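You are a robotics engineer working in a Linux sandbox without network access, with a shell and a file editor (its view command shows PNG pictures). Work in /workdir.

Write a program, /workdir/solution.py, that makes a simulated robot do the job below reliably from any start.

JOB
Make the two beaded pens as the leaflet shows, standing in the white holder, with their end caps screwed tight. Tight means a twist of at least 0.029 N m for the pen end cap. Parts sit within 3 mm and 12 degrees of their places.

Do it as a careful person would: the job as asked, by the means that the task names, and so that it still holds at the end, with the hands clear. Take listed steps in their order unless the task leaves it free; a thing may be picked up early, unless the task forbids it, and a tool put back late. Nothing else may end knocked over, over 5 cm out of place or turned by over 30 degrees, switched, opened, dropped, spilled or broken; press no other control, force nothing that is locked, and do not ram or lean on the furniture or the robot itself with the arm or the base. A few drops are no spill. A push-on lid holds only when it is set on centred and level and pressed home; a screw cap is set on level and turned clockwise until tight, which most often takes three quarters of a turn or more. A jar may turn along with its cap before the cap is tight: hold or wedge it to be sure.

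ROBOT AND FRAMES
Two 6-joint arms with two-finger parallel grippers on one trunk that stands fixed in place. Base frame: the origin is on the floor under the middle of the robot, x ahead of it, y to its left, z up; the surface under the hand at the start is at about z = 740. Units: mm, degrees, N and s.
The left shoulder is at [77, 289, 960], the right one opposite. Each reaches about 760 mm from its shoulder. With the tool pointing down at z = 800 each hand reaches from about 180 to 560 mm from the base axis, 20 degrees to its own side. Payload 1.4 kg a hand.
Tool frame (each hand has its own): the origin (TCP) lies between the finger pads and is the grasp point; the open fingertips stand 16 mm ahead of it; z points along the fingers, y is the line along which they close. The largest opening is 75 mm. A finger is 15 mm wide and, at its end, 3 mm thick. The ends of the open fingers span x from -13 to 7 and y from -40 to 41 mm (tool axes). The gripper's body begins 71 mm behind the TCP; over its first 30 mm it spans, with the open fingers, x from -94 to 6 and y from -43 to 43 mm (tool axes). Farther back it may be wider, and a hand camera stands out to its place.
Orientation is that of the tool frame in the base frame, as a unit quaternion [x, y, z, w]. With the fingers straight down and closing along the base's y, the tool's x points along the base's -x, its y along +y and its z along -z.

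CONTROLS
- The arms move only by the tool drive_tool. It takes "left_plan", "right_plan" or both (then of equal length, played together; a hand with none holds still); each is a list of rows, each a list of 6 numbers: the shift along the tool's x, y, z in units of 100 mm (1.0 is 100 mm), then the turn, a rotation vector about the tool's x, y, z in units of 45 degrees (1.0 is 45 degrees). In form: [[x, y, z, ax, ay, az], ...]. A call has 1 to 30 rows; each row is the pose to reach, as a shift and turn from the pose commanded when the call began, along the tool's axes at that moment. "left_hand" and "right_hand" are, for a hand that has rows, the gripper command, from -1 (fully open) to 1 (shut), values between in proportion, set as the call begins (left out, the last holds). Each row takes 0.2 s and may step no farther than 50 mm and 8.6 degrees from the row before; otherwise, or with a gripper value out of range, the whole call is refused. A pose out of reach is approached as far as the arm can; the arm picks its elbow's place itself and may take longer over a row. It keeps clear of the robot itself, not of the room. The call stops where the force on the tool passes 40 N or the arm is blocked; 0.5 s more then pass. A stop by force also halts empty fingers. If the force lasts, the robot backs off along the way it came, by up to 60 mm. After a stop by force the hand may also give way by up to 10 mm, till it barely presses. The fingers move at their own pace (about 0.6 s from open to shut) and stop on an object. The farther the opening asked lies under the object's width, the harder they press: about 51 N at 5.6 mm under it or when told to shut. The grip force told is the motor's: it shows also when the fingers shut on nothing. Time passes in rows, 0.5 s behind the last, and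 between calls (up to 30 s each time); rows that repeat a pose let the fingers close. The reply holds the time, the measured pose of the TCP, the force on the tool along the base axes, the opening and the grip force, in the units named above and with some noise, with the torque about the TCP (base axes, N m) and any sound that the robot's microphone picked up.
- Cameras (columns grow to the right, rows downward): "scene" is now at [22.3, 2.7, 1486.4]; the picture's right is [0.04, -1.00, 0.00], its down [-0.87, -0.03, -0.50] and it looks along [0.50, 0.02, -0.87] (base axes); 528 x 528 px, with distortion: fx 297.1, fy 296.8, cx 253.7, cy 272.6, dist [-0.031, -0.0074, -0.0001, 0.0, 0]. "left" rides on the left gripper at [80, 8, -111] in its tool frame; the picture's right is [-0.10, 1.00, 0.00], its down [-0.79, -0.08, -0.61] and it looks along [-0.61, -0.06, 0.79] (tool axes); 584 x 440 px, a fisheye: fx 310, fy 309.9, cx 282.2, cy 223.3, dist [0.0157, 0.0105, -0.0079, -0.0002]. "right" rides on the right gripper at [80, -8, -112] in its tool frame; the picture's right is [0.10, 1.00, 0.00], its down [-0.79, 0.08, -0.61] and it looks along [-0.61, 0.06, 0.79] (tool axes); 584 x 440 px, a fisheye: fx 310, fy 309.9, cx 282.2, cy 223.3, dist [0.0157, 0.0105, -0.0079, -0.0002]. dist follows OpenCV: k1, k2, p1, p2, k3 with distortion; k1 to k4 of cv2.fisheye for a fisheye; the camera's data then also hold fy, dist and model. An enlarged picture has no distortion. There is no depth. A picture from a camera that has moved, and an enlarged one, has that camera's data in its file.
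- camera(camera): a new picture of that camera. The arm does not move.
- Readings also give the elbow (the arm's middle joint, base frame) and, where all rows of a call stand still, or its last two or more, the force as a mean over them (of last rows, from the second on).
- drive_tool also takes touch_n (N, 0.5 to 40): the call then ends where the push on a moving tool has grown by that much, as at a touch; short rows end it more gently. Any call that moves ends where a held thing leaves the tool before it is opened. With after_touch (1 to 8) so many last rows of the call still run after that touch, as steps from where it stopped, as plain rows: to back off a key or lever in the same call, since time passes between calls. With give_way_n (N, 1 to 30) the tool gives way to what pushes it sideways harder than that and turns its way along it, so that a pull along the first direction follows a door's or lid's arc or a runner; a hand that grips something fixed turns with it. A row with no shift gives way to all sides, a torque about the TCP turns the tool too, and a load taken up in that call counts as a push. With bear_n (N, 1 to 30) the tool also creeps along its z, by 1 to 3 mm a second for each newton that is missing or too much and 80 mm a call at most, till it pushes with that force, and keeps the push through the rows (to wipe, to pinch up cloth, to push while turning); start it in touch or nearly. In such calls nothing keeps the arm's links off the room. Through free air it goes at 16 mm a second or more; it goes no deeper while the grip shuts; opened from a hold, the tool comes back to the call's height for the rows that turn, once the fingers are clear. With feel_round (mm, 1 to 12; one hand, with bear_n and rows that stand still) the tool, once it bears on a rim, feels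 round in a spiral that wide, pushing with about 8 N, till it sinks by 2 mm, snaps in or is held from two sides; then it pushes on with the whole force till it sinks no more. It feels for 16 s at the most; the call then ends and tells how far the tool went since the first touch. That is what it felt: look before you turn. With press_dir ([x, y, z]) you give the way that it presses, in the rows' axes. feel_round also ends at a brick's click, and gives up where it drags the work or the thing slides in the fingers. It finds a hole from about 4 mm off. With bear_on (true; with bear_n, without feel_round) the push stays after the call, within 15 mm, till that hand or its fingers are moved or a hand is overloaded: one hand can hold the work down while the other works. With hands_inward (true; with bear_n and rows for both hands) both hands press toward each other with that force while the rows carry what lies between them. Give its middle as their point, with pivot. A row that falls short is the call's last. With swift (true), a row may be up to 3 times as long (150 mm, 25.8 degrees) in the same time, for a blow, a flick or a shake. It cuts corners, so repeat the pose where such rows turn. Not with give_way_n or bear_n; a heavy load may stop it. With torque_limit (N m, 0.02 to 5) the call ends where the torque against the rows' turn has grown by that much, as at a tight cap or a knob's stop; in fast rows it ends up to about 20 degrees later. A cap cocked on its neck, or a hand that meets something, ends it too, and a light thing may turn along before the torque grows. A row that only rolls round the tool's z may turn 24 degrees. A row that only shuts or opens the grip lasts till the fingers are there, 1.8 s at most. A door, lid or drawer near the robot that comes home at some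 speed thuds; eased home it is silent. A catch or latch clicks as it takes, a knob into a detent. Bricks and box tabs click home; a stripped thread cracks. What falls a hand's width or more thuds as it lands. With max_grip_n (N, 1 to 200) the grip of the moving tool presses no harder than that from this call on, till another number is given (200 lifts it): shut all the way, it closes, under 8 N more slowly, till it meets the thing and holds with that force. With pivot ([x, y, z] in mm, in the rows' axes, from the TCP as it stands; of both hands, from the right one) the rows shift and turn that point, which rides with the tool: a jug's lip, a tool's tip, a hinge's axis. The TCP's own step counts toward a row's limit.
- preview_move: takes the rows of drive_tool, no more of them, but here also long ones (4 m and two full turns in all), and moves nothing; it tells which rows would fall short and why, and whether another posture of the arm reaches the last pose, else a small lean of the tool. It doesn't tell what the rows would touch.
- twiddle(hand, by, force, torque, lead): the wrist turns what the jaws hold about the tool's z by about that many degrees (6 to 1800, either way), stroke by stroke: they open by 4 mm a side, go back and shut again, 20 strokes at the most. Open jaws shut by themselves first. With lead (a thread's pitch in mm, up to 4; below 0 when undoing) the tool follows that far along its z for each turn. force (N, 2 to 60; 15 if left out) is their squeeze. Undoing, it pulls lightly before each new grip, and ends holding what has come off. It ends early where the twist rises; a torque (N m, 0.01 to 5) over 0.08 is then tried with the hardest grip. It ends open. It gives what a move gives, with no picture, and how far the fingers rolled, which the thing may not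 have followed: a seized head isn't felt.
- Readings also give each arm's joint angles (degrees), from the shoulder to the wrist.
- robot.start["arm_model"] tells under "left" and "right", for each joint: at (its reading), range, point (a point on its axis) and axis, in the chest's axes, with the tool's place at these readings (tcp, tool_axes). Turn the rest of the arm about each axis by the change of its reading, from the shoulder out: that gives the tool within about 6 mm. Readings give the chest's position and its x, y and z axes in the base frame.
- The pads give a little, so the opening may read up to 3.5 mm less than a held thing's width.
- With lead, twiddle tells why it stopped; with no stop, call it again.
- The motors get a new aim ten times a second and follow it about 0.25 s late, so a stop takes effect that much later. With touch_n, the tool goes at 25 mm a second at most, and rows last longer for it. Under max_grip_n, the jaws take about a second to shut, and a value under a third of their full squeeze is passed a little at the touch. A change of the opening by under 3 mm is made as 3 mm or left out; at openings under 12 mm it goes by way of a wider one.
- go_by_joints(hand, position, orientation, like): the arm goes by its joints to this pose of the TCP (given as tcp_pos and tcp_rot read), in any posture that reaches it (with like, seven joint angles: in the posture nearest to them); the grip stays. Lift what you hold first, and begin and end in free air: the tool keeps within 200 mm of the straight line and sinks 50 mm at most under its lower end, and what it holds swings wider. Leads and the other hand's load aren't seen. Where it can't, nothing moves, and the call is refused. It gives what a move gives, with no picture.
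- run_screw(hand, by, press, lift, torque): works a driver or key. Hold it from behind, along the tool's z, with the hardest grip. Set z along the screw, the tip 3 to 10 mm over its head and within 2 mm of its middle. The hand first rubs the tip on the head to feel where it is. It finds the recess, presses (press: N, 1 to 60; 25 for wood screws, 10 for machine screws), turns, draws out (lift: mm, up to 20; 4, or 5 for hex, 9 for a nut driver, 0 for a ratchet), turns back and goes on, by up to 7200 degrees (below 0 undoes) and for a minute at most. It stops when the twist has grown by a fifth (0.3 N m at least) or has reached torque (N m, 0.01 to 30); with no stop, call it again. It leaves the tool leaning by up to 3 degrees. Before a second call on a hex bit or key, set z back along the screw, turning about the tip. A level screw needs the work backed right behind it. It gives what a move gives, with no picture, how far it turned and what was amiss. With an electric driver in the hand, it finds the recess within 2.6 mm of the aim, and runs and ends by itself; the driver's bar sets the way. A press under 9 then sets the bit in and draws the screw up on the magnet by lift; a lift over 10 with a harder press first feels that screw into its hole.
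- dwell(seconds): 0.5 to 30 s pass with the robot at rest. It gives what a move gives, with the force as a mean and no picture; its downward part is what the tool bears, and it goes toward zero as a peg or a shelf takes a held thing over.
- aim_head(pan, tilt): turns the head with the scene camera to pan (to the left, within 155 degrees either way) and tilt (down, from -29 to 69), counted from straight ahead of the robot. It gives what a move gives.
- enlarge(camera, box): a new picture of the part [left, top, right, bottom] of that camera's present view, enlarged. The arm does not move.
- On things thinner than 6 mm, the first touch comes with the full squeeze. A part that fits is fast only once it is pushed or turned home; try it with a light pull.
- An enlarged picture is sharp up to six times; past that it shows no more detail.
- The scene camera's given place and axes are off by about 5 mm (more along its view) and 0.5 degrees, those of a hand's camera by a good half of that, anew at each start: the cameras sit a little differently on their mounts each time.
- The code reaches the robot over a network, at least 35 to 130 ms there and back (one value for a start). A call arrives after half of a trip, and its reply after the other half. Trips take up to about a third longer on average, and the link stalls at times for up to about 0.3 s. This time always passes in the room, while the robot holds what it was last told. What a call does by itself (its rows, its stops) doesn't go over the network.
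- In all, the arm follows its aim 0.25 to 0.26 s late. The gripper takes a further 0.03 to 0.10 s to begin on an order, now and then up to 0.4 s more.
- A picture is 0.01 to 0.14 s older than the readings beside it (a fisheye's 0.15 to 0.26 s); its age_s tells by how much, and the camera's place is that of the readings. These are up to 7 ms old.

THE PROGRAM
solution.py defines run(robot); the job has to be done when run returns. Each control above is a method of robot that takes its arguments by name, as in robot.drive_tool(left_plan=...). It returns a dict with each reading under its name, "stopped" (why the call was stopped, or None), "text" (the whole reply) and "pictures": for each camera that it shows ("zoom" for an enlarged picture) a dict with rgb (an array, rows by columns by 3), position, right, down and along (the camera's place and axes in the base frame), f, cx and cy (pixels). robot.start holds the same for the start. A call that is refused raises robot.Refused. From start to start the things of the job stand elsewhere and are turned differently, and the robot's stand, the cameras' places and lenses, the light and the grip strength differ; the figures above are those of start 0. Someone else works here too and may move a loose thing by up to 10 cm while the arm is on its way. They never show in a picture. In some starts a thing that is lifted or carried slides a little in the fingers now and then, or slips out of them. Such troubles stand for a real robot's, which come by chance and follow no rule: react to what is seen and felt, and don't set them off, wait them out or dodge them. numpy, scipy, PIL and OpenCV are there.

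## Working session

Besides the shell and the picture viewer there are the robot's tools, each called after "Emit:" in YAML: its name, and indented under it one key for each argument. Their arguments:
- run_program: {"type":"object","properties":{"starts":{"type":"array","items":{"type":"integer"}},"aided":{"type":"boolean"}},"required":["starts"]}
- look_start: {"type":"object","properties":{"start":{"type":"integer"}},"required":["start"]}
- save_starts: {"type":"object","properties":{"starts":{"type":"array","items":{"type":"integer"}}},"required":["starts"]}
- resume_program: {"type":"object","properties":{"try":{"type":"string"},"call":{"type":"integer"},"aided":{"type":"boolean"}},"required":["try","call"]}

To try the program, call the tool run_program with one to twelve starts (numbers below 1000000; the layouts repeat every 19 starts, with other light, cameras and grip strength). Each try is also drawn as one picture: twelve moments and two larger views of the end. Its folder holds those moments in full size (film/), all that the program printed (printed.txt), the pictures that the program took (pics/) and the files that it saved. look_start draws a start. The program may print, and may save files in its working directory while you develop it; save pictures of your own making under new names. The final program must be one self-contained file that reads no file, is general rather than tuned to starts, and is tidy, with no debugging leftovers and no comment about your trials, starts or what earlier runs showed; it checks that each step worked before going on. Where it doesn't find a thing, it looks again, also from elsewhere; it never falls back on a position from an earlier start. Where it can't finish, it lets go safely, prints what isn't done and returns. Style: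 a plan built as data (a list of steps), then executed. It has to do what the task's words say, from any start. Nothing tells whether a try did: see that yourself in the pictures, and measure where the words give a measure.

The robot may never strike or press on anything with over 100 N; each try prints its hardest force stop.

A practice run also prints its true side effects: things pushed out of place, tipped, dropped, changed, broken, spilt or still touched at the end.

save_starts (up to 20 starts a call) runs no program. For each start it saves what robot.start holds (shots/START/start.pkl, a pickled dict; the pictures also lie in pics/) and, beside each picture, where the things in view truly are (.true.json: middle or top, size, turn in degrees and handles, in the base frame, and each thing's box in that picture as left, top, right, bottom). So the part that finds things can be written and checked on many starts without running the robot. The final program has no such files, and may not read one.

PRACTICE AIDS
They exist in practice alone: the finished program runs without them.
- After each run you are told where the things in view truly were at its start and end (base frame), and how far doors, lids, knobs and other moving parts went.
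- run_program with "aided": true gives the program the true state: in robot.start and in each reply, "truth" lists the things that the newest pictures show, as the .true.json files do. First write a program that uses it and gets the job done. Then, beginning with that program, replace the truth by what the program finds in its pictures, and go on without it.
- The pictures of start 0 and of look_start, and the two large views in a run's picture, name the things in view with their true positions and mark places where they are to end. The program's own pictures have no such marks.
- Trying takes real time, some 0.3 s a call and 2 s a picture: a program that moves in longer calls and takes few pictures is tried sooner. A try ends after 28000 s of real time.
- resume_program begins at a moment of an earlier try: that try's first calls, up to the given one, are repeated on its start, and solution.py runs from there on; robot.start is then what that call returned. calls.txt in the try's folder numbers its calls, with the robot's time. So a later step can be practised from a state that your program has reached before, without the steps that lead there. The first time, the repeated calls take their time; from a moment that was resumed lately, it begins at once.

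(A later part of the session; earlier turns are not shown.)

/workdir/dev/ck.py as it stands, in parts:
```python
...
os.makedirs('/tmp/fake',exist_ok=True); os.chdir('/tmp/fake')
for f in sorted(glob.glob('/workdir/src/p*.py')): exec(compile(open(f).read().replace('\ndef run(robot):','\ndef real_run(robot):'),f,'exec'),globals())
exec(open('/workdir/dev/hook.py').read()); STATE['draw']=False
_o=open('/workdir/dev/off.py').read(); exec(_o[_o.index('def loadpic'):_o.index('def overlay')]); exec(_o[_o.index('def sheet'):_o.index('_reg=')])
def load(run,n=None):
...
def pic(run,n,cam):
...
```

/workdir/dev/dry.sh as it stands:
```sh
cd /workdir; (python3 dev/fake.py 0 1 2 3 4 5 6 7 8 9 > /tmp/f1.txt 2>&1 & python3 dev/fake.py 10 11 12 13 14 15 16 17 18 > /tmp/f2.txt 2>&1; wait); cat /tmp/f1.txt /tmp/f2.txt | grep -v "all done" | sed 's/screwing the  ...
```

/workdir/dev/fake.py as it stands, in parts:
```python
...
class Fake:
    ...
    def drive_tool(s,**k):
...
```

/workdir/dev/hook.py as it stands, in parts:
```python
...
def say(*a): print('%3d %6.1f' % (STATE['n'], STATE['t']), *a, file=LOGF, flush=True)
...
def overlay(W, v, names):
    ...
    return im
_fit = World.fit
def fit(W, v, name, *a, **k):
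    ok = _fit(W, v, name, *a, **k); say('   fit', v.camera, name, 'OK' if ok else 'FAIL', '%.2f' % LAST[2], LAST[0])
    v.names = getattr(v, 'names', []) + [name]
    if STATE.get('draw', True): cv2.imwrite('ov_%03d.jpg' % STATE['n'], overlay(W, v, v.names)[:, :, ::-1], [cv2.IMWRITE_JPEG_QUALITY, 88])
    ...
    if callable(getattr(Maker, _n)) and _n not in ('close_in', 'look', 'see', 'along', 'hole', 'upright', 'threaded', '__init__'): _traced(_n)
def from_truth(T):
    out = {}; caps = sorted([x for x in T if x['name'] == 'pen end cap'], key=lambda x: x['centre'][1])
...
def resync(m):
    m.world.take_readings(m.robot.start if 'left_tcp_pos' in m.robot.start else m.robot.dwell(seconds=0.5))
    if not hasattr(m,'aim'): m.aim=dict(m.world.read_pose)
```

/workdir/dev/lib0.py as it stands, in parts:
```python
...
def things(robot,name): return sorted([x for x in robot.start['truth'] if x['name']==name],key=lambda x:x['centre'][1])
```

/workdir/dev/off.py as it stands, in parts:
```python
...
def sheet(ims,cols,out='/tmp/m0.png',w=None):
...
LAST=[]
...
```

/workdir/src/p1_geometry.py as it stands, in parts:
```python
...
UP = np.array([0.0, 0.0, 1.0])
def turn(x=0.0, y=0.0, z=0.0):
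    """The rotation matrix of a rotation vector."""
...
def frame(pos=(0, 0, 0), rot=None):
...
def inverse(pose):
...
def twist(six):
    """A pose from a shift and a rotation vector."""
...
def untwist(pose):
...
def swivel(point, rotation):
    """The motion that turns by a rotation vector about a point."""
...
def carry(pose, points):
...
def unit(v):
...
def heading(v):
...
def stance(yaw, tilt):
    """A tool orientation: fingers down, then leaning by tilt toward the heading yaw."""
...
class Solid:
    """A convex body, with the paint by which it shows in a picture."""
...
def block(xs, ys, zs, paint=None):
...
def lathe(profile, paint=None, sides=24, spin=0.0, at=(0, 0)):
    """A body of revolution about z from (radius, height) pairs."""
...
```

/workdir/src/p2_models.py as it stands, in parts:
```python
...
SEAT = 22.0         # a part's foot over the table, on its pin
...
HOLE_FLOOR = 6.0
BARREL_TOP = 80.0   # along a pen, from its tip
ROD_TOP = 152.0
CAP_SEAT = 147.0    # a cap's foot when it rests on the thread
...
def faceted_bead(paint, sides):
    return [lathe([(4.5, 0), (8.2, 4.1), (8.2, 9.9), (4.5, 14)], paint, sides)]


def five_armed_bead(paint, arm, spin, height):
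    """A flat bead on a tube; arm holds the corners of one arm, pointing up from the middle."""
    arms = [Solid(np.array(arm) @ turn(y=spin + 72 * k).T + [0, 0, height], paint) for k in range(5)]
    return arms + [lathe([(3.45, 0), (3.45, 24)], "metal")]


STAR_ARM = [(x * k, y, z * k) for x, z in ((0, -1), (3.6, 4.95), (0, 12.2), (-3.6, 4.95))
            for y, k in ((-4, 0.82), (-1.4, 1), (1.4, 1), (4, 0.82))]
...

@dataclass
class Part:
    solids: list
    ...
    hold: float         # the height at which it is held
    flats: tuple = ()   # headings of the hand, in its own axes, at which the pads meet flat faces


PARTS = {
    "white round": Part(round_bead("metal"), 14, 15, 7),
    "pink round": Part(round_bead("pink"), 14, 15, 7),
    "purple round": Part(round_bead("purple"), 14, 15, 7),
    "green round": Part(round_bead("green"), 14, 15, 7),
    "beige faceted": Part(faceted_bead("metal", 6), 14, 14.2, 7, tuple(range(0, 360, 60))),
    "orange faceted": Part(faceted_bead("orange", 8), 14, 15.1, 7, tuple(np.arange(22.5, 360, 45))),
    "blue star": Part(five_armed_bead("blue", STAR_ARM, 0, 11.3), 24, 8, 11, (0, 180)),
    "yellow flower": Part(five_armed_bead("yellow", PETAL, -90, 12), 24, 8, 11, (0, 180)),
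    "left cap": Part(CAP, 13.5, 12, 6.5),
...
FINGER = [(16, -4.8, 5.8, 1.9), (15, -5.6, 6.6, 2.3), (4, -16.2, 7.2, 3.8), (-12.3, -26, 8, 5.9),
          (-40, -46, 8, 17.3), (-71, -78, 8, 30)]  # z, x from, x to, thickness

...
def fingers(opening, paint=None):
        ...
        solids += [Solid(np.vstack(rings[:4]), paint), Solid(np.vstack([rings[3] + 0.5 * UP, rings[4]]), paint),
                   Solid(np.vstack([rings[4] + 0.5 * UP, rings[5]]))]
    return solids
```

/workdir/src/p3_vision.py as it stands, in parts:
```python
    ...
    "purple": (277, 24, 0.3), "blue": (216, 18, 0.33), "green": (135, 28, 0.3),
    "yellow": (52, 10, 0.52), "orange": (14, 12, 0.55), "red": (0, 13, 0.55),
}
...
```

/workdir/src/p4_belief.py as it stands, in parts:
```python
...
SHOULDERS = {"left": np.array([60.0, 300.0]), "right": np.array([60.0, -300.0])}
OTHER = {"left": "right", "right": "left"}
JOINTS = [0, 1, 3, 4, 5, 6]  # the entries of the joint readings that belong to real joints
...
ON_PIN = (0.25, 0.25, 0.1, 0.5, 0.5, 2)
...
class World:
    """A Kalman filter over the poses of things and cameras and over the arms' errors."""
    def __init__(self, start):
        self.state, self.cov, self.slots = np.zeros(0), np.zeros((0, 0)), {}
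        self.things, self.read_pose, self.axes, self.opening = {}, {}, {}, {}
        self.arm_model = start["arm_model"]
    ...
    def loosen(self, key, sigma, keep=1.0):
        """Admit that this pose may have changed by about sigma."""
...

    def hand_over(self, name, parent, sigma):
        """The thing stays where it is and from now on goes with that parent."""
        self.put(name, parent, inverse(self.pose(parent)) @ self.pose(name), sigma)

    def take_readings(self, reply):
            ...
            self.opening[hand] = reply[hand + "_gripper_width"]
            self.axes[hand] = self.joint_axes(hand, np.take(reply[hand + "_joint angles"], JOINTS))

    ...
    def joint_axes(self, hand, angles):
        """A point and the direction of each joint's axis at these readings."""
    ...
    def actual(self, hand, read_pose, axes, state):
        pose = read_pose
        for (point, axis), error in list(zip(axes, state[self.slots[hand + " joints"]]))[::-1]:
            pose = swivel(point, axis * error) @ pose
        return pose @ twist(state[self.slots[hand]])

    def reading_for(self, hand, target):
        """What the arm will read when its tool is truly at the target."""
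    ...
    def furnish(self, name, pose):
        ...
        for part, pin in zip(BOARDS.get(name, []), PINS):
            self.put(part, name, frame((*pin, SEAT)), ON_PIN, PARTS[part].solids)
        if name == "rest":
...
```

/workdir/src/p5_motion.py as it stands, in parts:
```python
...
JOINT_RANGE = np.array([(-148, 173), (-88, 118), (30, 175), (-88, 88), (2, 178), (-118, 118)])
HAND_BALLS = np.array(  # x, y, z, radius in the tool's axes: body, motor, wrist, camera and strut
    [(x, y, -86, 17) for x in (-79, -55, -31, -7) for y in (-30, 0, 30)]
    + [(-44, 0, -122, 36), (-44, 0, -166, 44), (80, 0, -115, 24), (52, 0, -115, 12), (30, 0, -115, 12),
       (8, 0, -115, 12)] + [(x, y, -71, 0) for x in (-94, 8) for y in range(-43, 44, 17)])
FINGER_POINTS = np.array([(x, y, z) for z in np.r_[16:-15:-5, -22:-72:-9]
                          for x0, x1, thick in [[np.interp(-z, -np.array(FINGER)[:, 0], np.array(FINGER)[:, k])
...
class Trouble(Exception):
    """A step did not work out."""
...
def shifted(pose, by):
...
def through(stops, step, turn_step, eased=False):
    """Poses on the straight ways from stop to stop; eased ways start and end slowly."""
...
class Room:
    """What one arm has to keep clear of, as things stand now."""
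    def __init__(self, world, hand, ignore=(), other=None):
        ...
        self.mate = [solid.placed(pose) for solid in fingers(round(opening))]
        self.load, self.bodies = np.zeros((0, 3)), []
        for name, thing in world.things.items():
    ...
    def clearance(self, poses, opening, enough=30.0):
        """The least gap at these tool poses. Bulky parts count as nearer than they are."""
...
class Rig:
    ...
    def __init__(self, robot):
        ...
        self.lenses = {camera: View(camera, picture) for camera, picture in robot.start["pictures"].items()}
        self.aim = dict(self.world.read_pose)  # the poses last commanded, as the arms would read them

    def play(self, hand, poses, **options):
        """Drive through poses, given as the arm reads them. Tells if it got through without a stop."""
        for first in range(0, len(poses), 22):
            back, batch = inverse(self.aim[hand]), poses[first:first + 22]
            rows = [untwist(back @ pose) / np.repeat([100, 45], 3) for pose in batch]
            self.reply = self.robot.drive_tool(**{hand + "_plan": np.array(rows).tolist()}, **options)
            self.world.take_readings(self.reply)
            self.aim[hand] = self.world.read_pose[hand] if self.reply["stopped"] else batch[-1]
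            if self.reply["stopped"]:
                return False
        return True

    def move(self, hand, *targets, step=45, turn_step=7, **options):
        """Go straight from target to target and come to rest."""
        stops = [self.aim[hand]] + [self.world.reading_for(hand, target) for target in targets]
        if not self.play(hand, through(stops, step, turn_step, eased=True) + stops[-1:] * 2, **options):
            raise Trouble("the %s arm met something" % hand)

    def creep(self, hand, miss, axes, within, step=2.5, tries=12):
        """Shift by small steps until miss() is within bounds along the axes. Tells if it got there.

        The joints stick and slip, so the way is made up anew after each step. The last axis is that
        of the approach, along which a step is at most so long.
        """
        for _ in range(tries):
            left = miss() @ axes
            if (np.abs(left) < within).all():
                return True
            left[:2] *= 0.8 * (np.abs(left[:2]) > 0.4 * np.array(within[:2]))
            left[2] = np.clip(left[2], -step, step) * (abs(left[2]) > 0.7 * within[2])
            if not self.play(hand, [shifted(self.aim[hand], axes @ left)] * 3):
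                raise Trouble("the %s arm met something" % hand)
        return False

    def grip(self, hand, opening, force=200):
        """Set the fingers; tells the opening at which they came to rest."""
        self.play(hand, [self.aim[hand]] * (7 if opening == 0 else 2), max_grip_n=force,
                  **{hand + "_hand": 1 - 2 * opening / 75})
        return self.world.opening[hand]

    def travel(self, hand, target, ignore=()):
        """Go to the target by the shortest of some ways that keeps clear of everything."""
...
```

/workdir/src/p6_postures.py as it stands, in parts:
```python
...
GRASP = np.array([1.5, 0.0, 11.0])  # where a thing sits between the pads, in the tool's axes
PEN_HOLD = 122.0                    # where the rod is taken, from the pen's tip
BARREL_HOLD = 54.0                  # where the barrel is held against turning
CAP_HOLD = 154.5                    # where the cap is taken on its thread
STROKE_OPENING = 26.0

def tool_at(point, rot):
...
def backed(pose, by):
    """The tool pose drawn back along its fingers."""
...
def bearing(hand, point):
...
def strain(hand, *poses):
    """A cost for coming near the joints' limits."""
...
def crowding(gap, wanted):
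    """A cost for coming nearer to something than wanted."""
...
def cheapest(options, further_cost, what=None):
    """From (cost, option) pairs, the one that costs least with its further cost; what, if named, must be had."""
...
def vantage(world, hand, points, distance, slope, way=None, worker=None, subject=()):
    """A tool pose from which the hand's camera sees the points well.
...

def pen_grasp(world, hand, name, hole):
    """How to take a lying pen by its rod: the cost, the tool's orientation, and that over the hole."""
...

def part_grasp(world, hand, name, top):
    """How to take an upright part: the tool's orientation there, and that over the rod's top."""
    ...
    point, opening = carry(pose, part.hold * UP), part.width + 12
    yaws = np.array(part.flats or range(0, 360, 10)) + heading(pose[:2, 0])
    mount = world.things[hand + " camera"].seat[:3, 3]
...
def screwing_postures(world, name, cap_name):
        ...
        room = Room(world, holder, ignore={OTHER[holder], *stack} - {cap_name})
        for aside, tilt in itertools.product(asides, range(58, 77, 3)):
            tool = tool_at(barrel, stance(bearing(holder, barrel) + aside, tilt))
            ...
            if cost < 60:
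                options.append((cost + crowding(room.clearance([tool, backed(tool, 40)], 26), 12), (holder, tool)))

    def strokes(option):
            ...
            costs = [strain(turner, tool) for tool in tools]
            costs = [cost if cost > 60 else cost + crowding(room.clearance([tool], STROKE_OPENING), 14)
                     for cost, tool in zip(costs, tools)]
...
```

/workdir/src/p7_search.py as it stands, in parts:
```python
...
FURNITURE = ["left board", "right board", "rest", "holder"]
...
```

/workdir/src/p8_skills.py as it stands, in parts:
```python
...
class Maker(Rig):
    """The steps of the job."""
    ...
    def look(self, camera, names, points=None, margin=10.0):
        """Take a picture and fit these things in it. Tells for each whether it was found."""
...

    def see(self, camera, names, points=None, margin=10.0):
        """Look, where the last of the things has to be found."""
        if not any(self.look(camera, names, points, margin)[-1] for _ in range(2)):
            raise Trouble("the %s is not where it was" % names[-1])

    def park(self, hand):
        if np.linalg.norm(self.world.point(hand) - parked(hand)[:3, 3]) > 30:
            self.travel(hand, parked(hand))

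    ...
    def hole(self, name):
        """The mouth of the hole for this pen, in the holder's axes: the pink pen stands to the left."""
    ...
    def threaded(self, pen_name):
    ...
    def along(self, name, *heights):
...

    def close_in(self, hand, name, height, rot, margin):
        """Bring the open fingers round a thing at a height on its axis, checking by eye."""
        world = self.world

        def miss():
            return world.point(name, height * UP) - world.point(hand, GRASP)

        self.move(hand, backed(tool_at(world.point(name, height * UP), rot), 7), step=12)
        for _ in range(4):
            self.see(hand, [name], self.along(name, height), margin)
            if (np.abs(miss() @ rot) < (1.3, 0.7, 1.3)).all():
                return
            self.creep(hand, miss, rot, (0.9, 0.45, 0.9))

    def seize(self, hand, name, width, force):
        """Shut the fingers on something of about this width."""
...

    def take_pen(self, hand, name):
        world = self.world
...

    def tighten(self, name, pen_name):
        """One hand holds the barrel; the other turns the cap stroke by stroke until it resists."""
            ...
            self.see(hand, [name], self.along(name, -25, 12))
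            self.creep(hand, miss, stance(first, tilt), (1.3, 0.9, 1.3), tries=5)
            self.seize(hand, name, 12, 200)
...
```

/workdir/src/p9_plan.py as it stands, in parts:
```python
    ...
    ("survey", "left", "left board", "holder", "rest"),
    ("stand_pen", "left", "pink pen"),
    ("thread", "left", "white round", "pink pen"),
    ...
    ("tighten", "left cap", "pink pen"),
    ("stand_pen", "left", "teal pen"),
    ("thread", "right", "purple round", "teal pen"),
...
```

```bash
cd /workdir; python3 - <<'E'
def sub(p,*pairs):
    p='/workdir/src/'+p; s=open(p).read()
    for a,b in pairs:
        assert s.count(a)==1,(p,a,s.count(a)); s=s.replace(a,b)
    open(p,'w').write(s)
open('/workdir/dev/sub.py','w').write('''def sub(p,*pairs):
    p='/workdir/src/'+p if '/' not in p else p; s=open(p).read()
    for a,b in pairs:
        assert s.count(a)==1,(p,a,s.count(a)); s=s.replace(a,b)
    open(p,'w').write(s)
def between(p,a,b,new):
    p='/workdir/src/'+p; s=open(p).read(); i=s.index(a); j=s.index(b,i+1) if b else len(s); open(p,'w').write(s[:i]+new+s[j:])
''')
exec(open('/workdir/dev/sub.py').read())
sub('p2_models.py',
('''    return [lathe([(4.5, 0), (8.2, 4.1), (8.2, 9.9), (4.5, 14)], paint, sides)]''','''    return [lathe([(4.5, 0), (8.2, 4.1), (8.2, 9.9), (4.5, 14)], paint, sides, spin=90 + 180 / sides)]'''),
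('''def five_armed_bead(paint, arm, spin, height):
    """A flat bead on a tube; arm holds the corners of one arm, pointing up from the middle."""
    arms = [Solid(np.array(arm) @ turn(y=spin + 72 * k).T + [0, 0, height], paint) for k in range(5)]
''','''def five_armed_bead(paint, arm, spin, height):
    """A flat, bevelled bead on a tube; arm holds the corners of one arm, pointing up from the middle."""
    corners = np.array([(x * k, y, z * k) for x, z in arm for y, k in ((-4, 0.8), (-1.4, 1), (1.4, 1), (4, 0.8))])
    arms = [Solid(corners @ turn(y=spin + 72 * k).T + [0, 0, height], paint) for k in range(5)]
'''),
('''    flats: tuple = ()   # headings of the hand, in its own axes, at which the pads meet flat faces
''','''    faces: int = 0      # flat faces round it, which the pads have to meet; one of them looks along its y
    spin: float = 0.0   # its turn on the board
'''),
('14, 14.2, 7, tuple(range(0, 360, 60)))','14, 14.2, 7, 6)'),('14, 15.1, 7, tuple(np.arange(22.5, 360, 45)))','14, 15.1, 7, 8, 22.5)'),
('11.3), 24, 8, 11, (0, 180))','11.3), 24, 8, 11, 2)'),('-90, 12), 24, 8, 11, (0, 180))','-90, 12), 24, 8, 11, 2)'),
('''          (-40, -46, 8, 17.3), (-71, -78, 8, 30)]''','''          (-40, -54, 8, 17.3), (-57, -92, 8, 25), (-71, -94, 8, 30)]'''),
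('''np.vstack([rings[4] + 0.5 * UP, rings[5]])''','''np.vstack([rings[4] + 0.5 * UP, *rings[5:]])'''))
between('p2_models.py','STAR_ARM = [','CAP = [','''STAR_ARM = [(0, -1), (3.6, 4.95), (0, 12.2), (-3.6, 4.95)]
PETAL = [(4.85 * np.cos(a), 7.15 + 4.85 * np.sin(a)) for a in np.arange(12) * np.pi / 6] + [(0, -1)]
''')
sub('p3_vision.py',('"yellow": (52, 10, 0.52)','"yellow": (46, 16, 0.62)'))
sub('p4_belief.py',('frame((*pin, SEAT)), ON_PIN','frame((*pin, SEAT), turn(z=PARTS[part].spin)), ON_PIN'),
('''    def hand_over(self, name, parent, sigma):
        """The thing stays where it is and from now on goes with that parent."""
        self.put(name, parent, inverse(self.pose(parent)) @ self.pose(name), sigma)
''','''    def pinch(self, name, hand, height, faces=0):
        """The fingers have shut on a thing at this height, which centres it and sets it square to the pads."""
        held = inverse(self.pose(hand)) @ self.pose(name)
        middle, axis = carry(held, height * UP) * [1, 0, 1], unit(held[:3, 2] * [1, 0, 1])
        across = np.array([0, -1 if faces == 2 and held[1, 1] < 0 else 1, 0])
        rot = np.c_[np.cross(across, axis), across, axis]
        self.put(name, hand, frame(middle - height * axis, rot), np.zeros(6))
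        self.shake(name, height, 0.7, 2)
        self.loosen(name, (0, 0.35, 0, 0.7, 0, 0.7))

    def shake(self, name, height, shift, angle):
        """Admit that a thing held at this height may have slid and turned between the pads."""
        slot, pivoting = self.slots[name], np.array([-height * np.pi / 180, 0, 0, 0, 1, 0]) * angle
        self.cov[np.ix_(slot, slot)] += np.outer(pivoting, pivoting)
        self.loosen(name, (shift, 0, shift, 0, 0, 0))
'''),
('''self.things, self.read_pose, self.axes, self.opening = {}, {}, {}, {}''','''self.things, self.read_pose, self.angles, self.axes, self.opening = {}, {}, {}, {}, {}'''),
('''            self.axes[hand] = self.joint_axes(hand, np.take(reply[hand + "_joint angles"], JOINTS))''','''            self.angles[hand] = np.take(reply[hand + "_joint angles"], JOINTS)
            self.axes[hand] = self.joint_axes(hand, self.angles[hand])'''))
sub('p5_motion.py',
('''(80, 0, -115, 24), (52, 0, -115, 12), (30, 0, -115, 12),
       (8, 0, -115, 12)]''','''(87, 0, -120, 15), (64, 0, -122, 9), (42, 0, -124, 9),
       (18, 0, -126, 9)]'''),
('''for z in np.r_[16:-15:-5, -22:-72:-9]''','''for z in np.r_[16:-15:-5, -22:-72:-7]'''),
('''HAND_BALLS = np''','''BACKLASH = np.array([0.14, 0.38, 0.24, 0.2, 0.16, 0.14])  # how far a joint's command runs ahead before it follows
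TRUNK = block((-200, 170), (-420, 420), (600, 885))
HAND_BALLS = np'''),
('''self.load, self.bodies = np.zeros((0, 3)), []''','''self.load, self.bodies = np.zeros((0, 3)), [TRUNK]'''),
('''  # the poses last commanded, as the arms would read them
''','''  # the poses last commanded, as the arms would read them
        self.slack = {hand: np.zeros(6) for hand in SHOULDERS}  # how far each joint's command is ahead
'''))
between('p5_motion.py','    def play(self','    def grip(self','''    def play(self, hand, poses, **options):
        """Drive through poses, given as the arm reads them. Tells if it got through without a stop."""
        world = self.world
        for first in range(0, len(poses), 22):
            back, batch, before = inverse(self.aim[hand]), poses[first:first + 22], world.angles[hand]
            rows = [untwist(back @ pose) / np.repeat([100, 45], 3) for pose in batch]
            self.reply = self.robot.drive_tool(**{hand + "_plan": np.array(rows).tolist()}, **options)
            world.take_readings(self.reply)
            moved = world.angles[hand] - before
            self.slack[hand] = np.where(np.abs(moved) > 0.15, np.sign(moved) * BACKLASH, self.slack[hand])
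            lag = np.linalg.norm(batch[-1][:3, 3] - world.read_pose[hand][:3, 3])
            if self.reply["stopped"] or "out of reach" in self.reply["text"] and lag > 10:
                self.aim[hand] = world.read_pose[hand]
                return False
            self.aim[hand] = batch[-1]
        return True

    def drive(self, hand, poses):
        """Play poses that have to be reached."""
        if not self.play(hand, poses):
            raise Trouble("the %s arm was stopped" % hand)
        if np.linalg.norm(self.aim[hand][:3, 3] - self.world.read_pose[hand][:3, 3]) > 16:
            self.play(hand, through([self.aim[hand], self.world.read_pose[hand]], 10, 4))
            raise Trouble("the %s arm is held up" % hand)

    def move(self, hand, *targets, step=45, turn_step=7):
        """Go straight from target to target and come to rest."""
        stops = [self.aim[hand]] + [self.world.reading_for(hand, target) for target in targets]
        self.drive(hand, through(stops, step, turn_step, eased=True) + stops[-1:] * 2)

    def creep(self, hand, point, goal, axes, within, step=3.0, tries=12):
        """Bring a point that rides with the hand to the goal, within bounds along the axes. Tells if it got there.

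        The last axis is that of the approach, along which a step is at most so long. The joints stick,
        the big ones most, so near the goal only the wrist steers and only one big joint advances.
        """
        world, local = self.world, carry(inverse(self.world.pose(hand)), point)
        for count in range(tries + 1):
            point = world.point(hand, local)
            miss = (goal - point) @ axes
            if count == tries or (np.abs(miss) < within).all():
                return count < tries
            stride = np.r_[miss[:2], np.clip(miss[2], -step, step)]
            if (np.abs(miss) > (5, 5, 10)).any():
                self.drive(hand, [shifted(self.aim[hand], axes @ stride)] * 3)
                continue
            rates = np.radians([np.cross(axis, point - origin) for origin, axis in world.axes[hand]]) @ axes
            joints = [3, 4]
            if abs(miss[2]) > 0.8 * within[2]:
                joints.append(max((1, 2), key=lambda k: abs(np.linalg.det(unit(rates[[3, 4, k]]))) + 0.25 * (k == 1)))
            change = np.zeros(6)
            change[joints] = np.linalg.solve(rates[joints, :len(joints)].T, stride[:len(joints)])
            change *= np.abs(change) * np.linalg.norm(rates, axis=1) > 0.25
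            change += 0.7 * (np.sign(change) * BACKLASH - self.slack[hand]) * (change != 0)
            self.slack[hand] = np.clip(self.slack[hand] + change, -BACKLASH, BACKLASH)
            turned = bent(world.read_pose[hand], world.axes[hand], np.clip(change, -2.5, 2.5))
            self.drive(hand, [self.aim[hand] @ inverse(world.read_pose[hand]) @ turned] * 3)

''')
sub('p4_belief.py',('''        pose = read_pose
        for (point, axis), error in list(zip(axes, state[self.slots[hand + " joints"]]))[::-1]:
            pose = swivel(point, axis * error) @ pose
        return pose @ twist(state[self.slots[hand]])
''','''        return bent(read_pose, axes, state[self.slots[hand + " joints"]]) @ twist(state[self.slots[hand]])
'''),('''@dataclass
class Thing:''','''def bent(pose, axes, changes):
    """A tool pose after the joints with these axes have turned a little."""
    for (point, axis), change in list(zip(axes, changes))[::-1]:
        pose = swivel(point, axis * change) @ pose
    return pose


@dataclass
class Thing:'''))
sub('p6_postures.py',
('''PEN_HOLD = 122.0                    # where the rod is taken, from the pen's tip
BARREL_HOLD = 54.0                  # where the barrel is held against turning''','''BARREL_HOLD = 56.0                  # where the barrel is held against turning, from the pen's tip'''),
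('STROKE_OPENING = 26.0','STROKE_OPENING = 24.0'),
('''np.array(part.flats or range(0, 360, 10)) + heading''','''np.arange(0, 360, 360 / (part.faces or 36)) + heading'''),
('''range(58, 77, 3)):''','''(66, 68, 70, 72)):'''),
('''crowding(room.clearance([tool, backed(tool, 40)], 26), 12)''','''crowding(room.clearance([tool, backed(tool, 40)], 26), 7)'''),
('''crowding(room.clearance([tool], STROKE_OPENING), 14)''','''2 * crowding(room.clearance([tool], STROKE_OPENING), 14)'''))
between('p6_postures.py','def pen_grasp','def part_grasp','''def pen_grasp(world, name, hole):
    """How to take a lying pen by its rod: the hand, the place, the tool's orientation, and that over the hole."""
    pose, options = world.pose(name), []
    rooms = {hand: Room(world, hand, ignore=[name, OTHER[hand]]) for hand in SHOULDERS}
    for hand, hold, back in itertools.product(SHOULDERS, (120, 102), (0, 10, 20, 30)):
        def fitness(tools):
            cost = strain(hand, *tools)
            return cost if cost > 60 else cost + crowding(rooms[hand].clearance(tools, 22) + 2, 10)

        def taking(rot):
            tool = tool_at(carry(pose, hold * UP), rot)
            return fitness([tool, backed(tool, 40)])

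        def putting(rot):
            return fitness([tool_at(hole + (hold + height) * UP, rot) for height in (20, -25)])

        cost, take = cheapest([((lean / 12) ** 2, turn(*pose[:3, 2] * lean) @ stance(heading(pose[:3, 2]), -back))
                               for lean in range(-42, 43, 7)], taking)
        more, put = cheapest([((aside / 12) ** 2, stance(bearing(hand, hole) + aside, 90 - back))
                              for aside in range(-30, 31, 10)], putting)
        options.append((cost + more + ((back - 20) / 5) ** 2 + 3 * (hold < 120), (hand, hold, take, put)))
    return cheapest(options, lambda option: 0, "the " + name)[1]


''')
E
python3 - <<'E'
exec(open('/workdir/dev/sub.py').read())
between('p8_skills.py','    def see(self','    def park(','''    def see(self, camera, names, points=None, margin=10.0):
        """Look, where the last of the things has to be found; if it isn't, look again more widely."""
        if not self.look(camera, names, points, margin)[-1]:
            self.world.loosen(names[-1], (2, 2, 2 * (names[-1] not in FURNITURE), 0, 0, 1))
            if not self.look(camera, names, points, margin + 10)[-1]:
                raise Trouble("the %s is not where it was" % names[-1])

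''')
between('p8_skills.py','    def close_in(','    def seize(','''    def close_in(self, hand, name, height, rot, margin):
        """Bring the open fingers round a thing at a height on its axis, checking by eye."""
        world = self.world
        self.move(hand, backed(tool_at(world.point(name, height * UP), rot), 5), step=12)
        for _ in range(5):
            self.see(hand, [name], self.along(name, height), margin)
            point, goal = world.point(hand, GRASP), world.point(name, height * UP)
            if (np.abs((goal - point) @ rot) < (1.3, 0.8, 1.6)).all():
                return
            self.creep(hand, point, goal, rot, (0.8, 0.5, 1.2))
        raise Trouble("the fingers don't come round the " + name)

''')
between('p8_skills.py','    def take_pen(','    def tighten(','''    def take_pen(self, name):
        world = self.world
        hand, hold, take, self.put = pen_grasp(world, name, world.point("holder", self.hole(name)))
        self.park(OTHER[hand])
        self.grip(hand, 22)
        self.travel(hand, backed(tool_at(world.point(name, hold * UP), take), 40))
        self.see(hand, [hand, "rest", name])
        self.close_in(hand, name, hold, take, 55)
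        self.seize(hand, name, 2.1, 25)
        world.pinch(name, hand, hold)
        self.move(hand, shifted(world.pose(hand), 35 * UP), step=12)
        self.see(hand, [name], self.along(name, 40, 140))

    def stand_pen(self, name):
        world = self.world
        if world.things[name].parent not in SHOULDERS:
            self.take_pen(name)
        hand = world.things[name].parent
        watcher, yaw = OTHER[hand], heading(self.put[:, 2])

        def span(*heights):
            return [world.point("holder", self.hole(name)) + z * UP for z in heights]

        self.travel(hand, self.upright(hand, name, span(20)[0]))
        self.travel(watcher, vantage(world, watcher, span(0, 40, 80), 260, 25, (yaw - 80, yaw + 80), subject=["holder"]))
        world.shake(name, 110, 1.5, 2)
        self.see(watcher, ["holder"])
        self.look(hand, [name])
        for height in (10, 5, 5, 5, 5, 5):
            self.see(watcher, ["holder", name], span(-10, 130))
            self.look(hand, [name], self.along(name, 40, 140))
            tip, top = np.array(self.along(name, 0, 100)) - span(0)[0]
            if np.linalg.norm((top - tip)[:2]) > 3.5 or tip[2] > 13:
                self.move(hand, self.upright(hand, name, span(height)[0]), step=4)
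            elif np.linalg.norm(tip[:2]) > 1.2:
                self.creep(hand, world.point(name), span(height)[0], np.eye(3), (0.6, 0.6, 3))
            else:
                break
        if not self.creep(hand, world.point(name), span(-23)[0], np.eye(3), (2, 2, 3), step=6):
            raise Trouble("the %s does not go into its hole" % name)
        self.grip(hand, 30)
        world.put(name, "holder", frame((*self.hole(name)[:2], HOLE_FLOOR)), (0.2, 0.2, 0.3, 0.8, 0.8, 0.01))
        self.move(hand, backed(world.pose(hand), 45))
        self.see(watcher, ["holder", name], span(-10, 130))

    # ------------------------------------------------------------ beads and caps

    def take_part(self, hand, name, pen_name):
        world, part = self.world, PARTS[name]
        self.park(OTHER[hand])
        take, self.put = part_grasp(world, hand, name, world.point(pen_name, ROD_TOP * UP))
        self.grip(hand, part.width + 12)
        self.travel(hand, shifted(backed(tool_at(world.point(name, part.hold * UP), take), 35), 10 * UP))
        self.see(hand, [hand, world.things[name].parent])
        self.close_in(hand, name, part.hold, take, 30)
        self.seize(hand, name, part.width, 15)
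        self.look(hand, [name], self.along(name, part.hold), 20)
        world.pinch(name, hand, part.hold, part.faces)
        self.move(hand, shifted(world.pose(hand), 25 * UP), step=5)
        self.look(hand, [name], self.along(name, part.hold), 20)

    def line_up(self, hand, name, pen_name):
        """Bring a part over the rod's top, with the other hand's camera watching from the side."""
        world, watcher = self.world, OTHER[hand]
        if world.things[name].parent != hand:
            self.take_part(hand, name, pen_name)

        def span(*heights):
            return self.along(pen_name, *(ROD_TOP + height for height in heights))

        yaw = heading(self.put[:, 2])
        self.travel(watcher, vantage(world, watcher, span(-40, -20, 0, 10), 225, 15, (yaw - 75, yaw + 75),
                                     (self.upright(hand, name, span(14)[0]), PARTS[name].width),
                                     [pen_name, *self.threaded(pen_name)]))
        world.loosen(pen_name, (0, 0, 0, 0.5, 0.5, 0))
        self.see(watcher, [pen_name], span(-110, 10))
        self.travel(hand, self.upright(hand, name, span(14)[0]))
        world.shake(name, PARTS[name].hold, 1.2, 1.5)
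        self.see(watcher, [pen_name, name], span(-110, 30))
        self.look(hand, [pen_name, name], span(-110, 30))
        for _ in range(6):
            self.creep(hand, world.point(name), span(4.5)[0], np.eye(3), (0.4, 0.4, 2))
            for camera in (watcher, hand):
                self.look(camera, [pen_name, name], span(-20, 20))
            miss = span(4.5)[0] - world.point(name)
            if np.linalg.norm(miss[:2]) < 0.7 and abs(miss[2]) < 3:
                return
        raise Trouble("the %s does not come over the rod" % name)

    def lower(self, hand, name, pen_name, height, within, tries=12):
        """Lower a part along the rod until its foot is at this height, and look. Tells where it is in the pen's axes."""
        world = self.world
        self.creep(hand, world.point(name), world.point(pen_name, height * UP), np.eye(3), within, 2.5, tries)
        self.look(OTHER[hand], [pen_name, name], self.along(pen_name, height - 25, height + 20))
        return carry(inverse(world.pose(pen_name)), world.point(name))

    def leave_on_pen(self, hand, name, pen_name, height):
        """Let go of a part that is round the rod, and see that it is at this height then."""
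        world = self.world
        self.grip(hand, PARTS[name].width + 18)
        spin = heading((inverse(world.pose(pen_name)) @ world.pose(name))[:2, 0])
        world.put(name, pen_name, frame(height * UP, turn(z=spin)), (0.4, 0.4, 0.4, 2, 2, 15))
        self.move(hand, backed(world.pose(hand), 50))
        self.see(OTHER[hand], [pen_name, name], self.along(pen_name, 60, 160))

    def thread(self, hand, name, pen_name):
        self.line_up(hand, name, pen_name)
        self.lower(hand, name, pen_name, ROD_TOP - 5, (0.8, 0.8, 1.5), 8)
        self.lower(hand, name, pen_name, ROD_TOP - 16, (1.5, 1.5, 2.5))
        self.leave_on_pen(hand, name, pen_name, BARREL_TOP + sum(PARTS[n].height for n in self.threaded(pen_name)))

    def set_cap(self, hand, name, pen_name):
        self.line_up(hand, name, pen_name)
        self.lower(hand, name, pen_name, CAP_SEAT - 0.7, (0.8, 0.8, 1), 7)
        self.leave_on_pen(hand, name, pen_name, CAP_SEAT)

''')
sub('p8_skills.py',('self.creep(hand, miss, stance(first, tilt), (1.3, 0.9, 1.3), tries=5)','self.creep(hand, world.point(hand, GRASP), world.point(name, hold * UP), stance(first, tilt), (1.3, 0.9, 1.5), tries=5)'))
sub('p9_plan.py',('("stand_pen", "left", "pink pen")','("stand_pen", "pink pen")'),('("stand_pen", "left", "teal pen")','("stand_pen", "teal pen")'))
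s=open('/workdir/dev/hook.py').read()
s=s.replace("def from_truth(T):",'''_lower=Maker.lower
def lower(s,*a,**k):
    r=_lower(s,*a,**k); say('LOWERED',r); return r
Maker.lower=lower
def from_truth(T):''')
s=s.replace("    v.names = getattr","    versus(W, name)\n    v.names = getattr")
s=s.replace("_fit = World.fit\n",'''def versus(W, name):
    T = REC[-1][2].get('truth') if REC else None
    if T and name in W.things and W.things[name].parent in SHOULDERS:
        c = W.point(name, (PARTS[name].height / 2 if name in PARTS else 76) * UP); t = min(T, key=lambda t: np.linalg.norm(t['centre'] - c))
        say('      held', name, 'true-belief', (t['centre'] - c).round(1), 'tilt true', t['tilt'], 'belief %.0f' % np.degrees(np.arccos(W.pose(name)[2, 2])))
_fit = World.fit
''')
s=s.replace("    if not hasattr(m,'aim')","    if not hasattr(m,'slack'): m.slack={h:np.zeros(6) for h in SHOULDERS}\n    if not hasattr(m,'aim')")
open('/workdir/dev/hook.py','w').write(s)
E
python3 dev/build.py x4; bash dev/dry.sh | cut -c1-200; cat > /tmp/v.py <<'E'
exec(open('/workdir/dev/ck.py').read())
m=load('019_start47'); W=m.world; v=pic('019_start47',-4,'left'); print(W.fit(v,'yellow flower'),LAST[2],LAST[0]); sheet([overlay(W,v,['yellow flower'])],1)
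E
python3 /tmp/v.py
```

```text
109 thread ['left', 'white round', 'pink pen'] the white round does not come over the rod
0 margin 2 calls 109 pics 36 sim 170 cpu 5  []
109 thread ['left', 'white round', 'pink pen'] the white round does not come over the rod
1 margin 9 calls 109 pics 36 sim 171 cpu 5  []
109 thread ['left', 'white round', 'pink pen'] the white round does not come over the rod
2 margin 10 calls 109 pics 36 sim 171 cpu 5  []
109 thread ['left', 'white round', 'pink pen'] the white round does not come over the rod
3 margin 6 calls 109 pics 36 sim 171 cpu 5  []
111 thread ['left', 'white round', 'pink pen'] the white round does not come over the rod
4 margin 14 calls 111 pics 36 sim 178 cpu 6  []
109 thread ['left', 'white round', 'pink pen'] the white round does not come over the rod
5 margin 10 calls 109 pics 36 sim 171 cpu 4  []
110 thread ['left', 'white round', 'pink pen'] the white round does not come over the rod
6 margin 12 calls 110 pics 36 sim 179 cpu 5  []
110 thread ['left', 'white round', 'pink pen'] the white round does not come over the rod
7 margin 3 calls 110 pics 36 sim 178 cpu 5  []
111 thread ['left', 'white round', 'pink pen'] the white round does not come over the rod
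8 margin 2 calls 111 pics 36 sim 177 cpu 4  []
119 thread ['left', 'white round', 'pink pen'] the white round does not come over the rod
9 margin 6 calls 119 pics 36 sim 183 cpu 4  []
111 thread ['left', 'white round', 'pink pen'] the white round does not come over the rod
10 margin 14 calls 111 pics 36 sim 179 cpu 5  []
109 thread ['left', 'white round', 'pink pen'] the white round does not come over the rod
11 margin 2 calls 109 pics 36 sim 170 cpu 5  []
109 thread ['left', 'white round', 'pink pen'] the white round does not come over the rod
12 margin 7 calls 109 pics 36 sim 171 cpu 5  []
109 thread ['left', 'white round', 'pink pen'] the white round does not come over the rod
13 margin 3 calls 109 pics 36 sim 170 cpu 5  []
109 thread ['left', 'white round', 'pink pen'] the white round does not come over the rod
14 margin 4 calls 109 pics 36 sim 172 cpu 5  []
109 thread ['left', 'white round', 'pink pen'] the white round does not come over the rod
15 margin 3 calls 109 pics 36 sim 172 cpu 5  []
110 thread ['left', 'white round', 'pink pen'] the white round does not come over the rod
16 margin 11 calls 110 pics 36 sim 177 cpu 5  []
109 thread ['left', 'white round', 'pink pen'] the white round does not come over the rod
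17 margin 8 calls 109 pics 36 sim 173 cpu 4  []
109 thread ['left', 'white round', 'pink pen'] the white round does not come over the rod
18 margin 4 calls 109 pics 36 sim 172 cpu 5  []
True 0.451445958529329 [-0.35 -0.8  -1.14  0.22 -0.04  1.68]
```

```bash
cd /workdir; ls; wc -l src/*.py dev/*.py; cat dev/dry.sh; cat dev/build.py
```

```text
dev
pics
runs
shots
solution.py
src
start0
   137 src/p1_geometry.py
    96 src/p2_models.py
   193 src/p3_vision.py
   224 src/p4_belief.py
   218 src/p5_motion.py
   166 src/p6_postures.py
    56 src/p7_search.py
   274 src/p8_skills.py
    24 src/p9_plan.py
     8 dev/build.py
    57 dev/cal1.py
    52 dev/cal2.py
    23 dev/ck.py
    20 dev/e1.py
    19 dev/e2.py
    35 dev/e3.py
    18 dev/e4.py
    39 dev/fake.py
    22 dev/fake_extra.py
    31 dev/fric.py
    85 dev/hook.py
    28 dev/hues.py
    31 dev/ik2.py
    27 dev/kin.py
    58 dev/lib0.py
    18 dev/mont.py
    14 dev/moved.py
    43 dev/off.py
    10 dev/ov.py
     7 dev/sub.py
    12 dev/t1.py
    11 dev/t2.py
    33 dev/t3.py
    43 dev/t4.py
    61 dev/t5.py
    12 dev/t6.py
    10 dev/t7.py
    46 dev/vis0.py
    12 dev/x1.py
    17 dev/x2.py
    11 dev/x3.py
    11 dev/x4.py
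     8 dev/x5.py
  2320 total
cd /workdir; (python3 dev/fake.py 0 1 2 3 4 5 6 7 8 9 > /tmp/f1.txt 2>&1 & python3 dev/fake.py 10 11 12 13 14 15 16 17 18 > /tmp/f2.txt 2>&1; wait); cat /tmp/f1.txt /tmp/f2.txt | grep -v "all done" | sed 's/screwing the cap of the/screw/g'
"build.py [experiment [checkpoint.pkl]] -> solution.py"
import sys,glob,base64
s=''.join(open(f).read() for f in sorted(glob.glob('/workdir/src/p*.py')))
if len(sys.argv)>1:
    s=s.replace('\ndef run(robot):','\ndef real_run(robot):')+open('/workdir/dev/hook.py').read()
    if len(sys.argv)>2: s+='import base64\nCK=base64.b64decode(%r)\nSTATE["n"]=%d\n'%(base64.b64encode(open(sys.argv[2],'rb').read()),int(sys.argv[2].split("_")[-1][:-4]))
    s+=open(f'/workdir/dev/{sys.argv[1]}.py').read()
compile(s,'solution.py','exec'); open('/workdir/solution.py','w').write(s)
```

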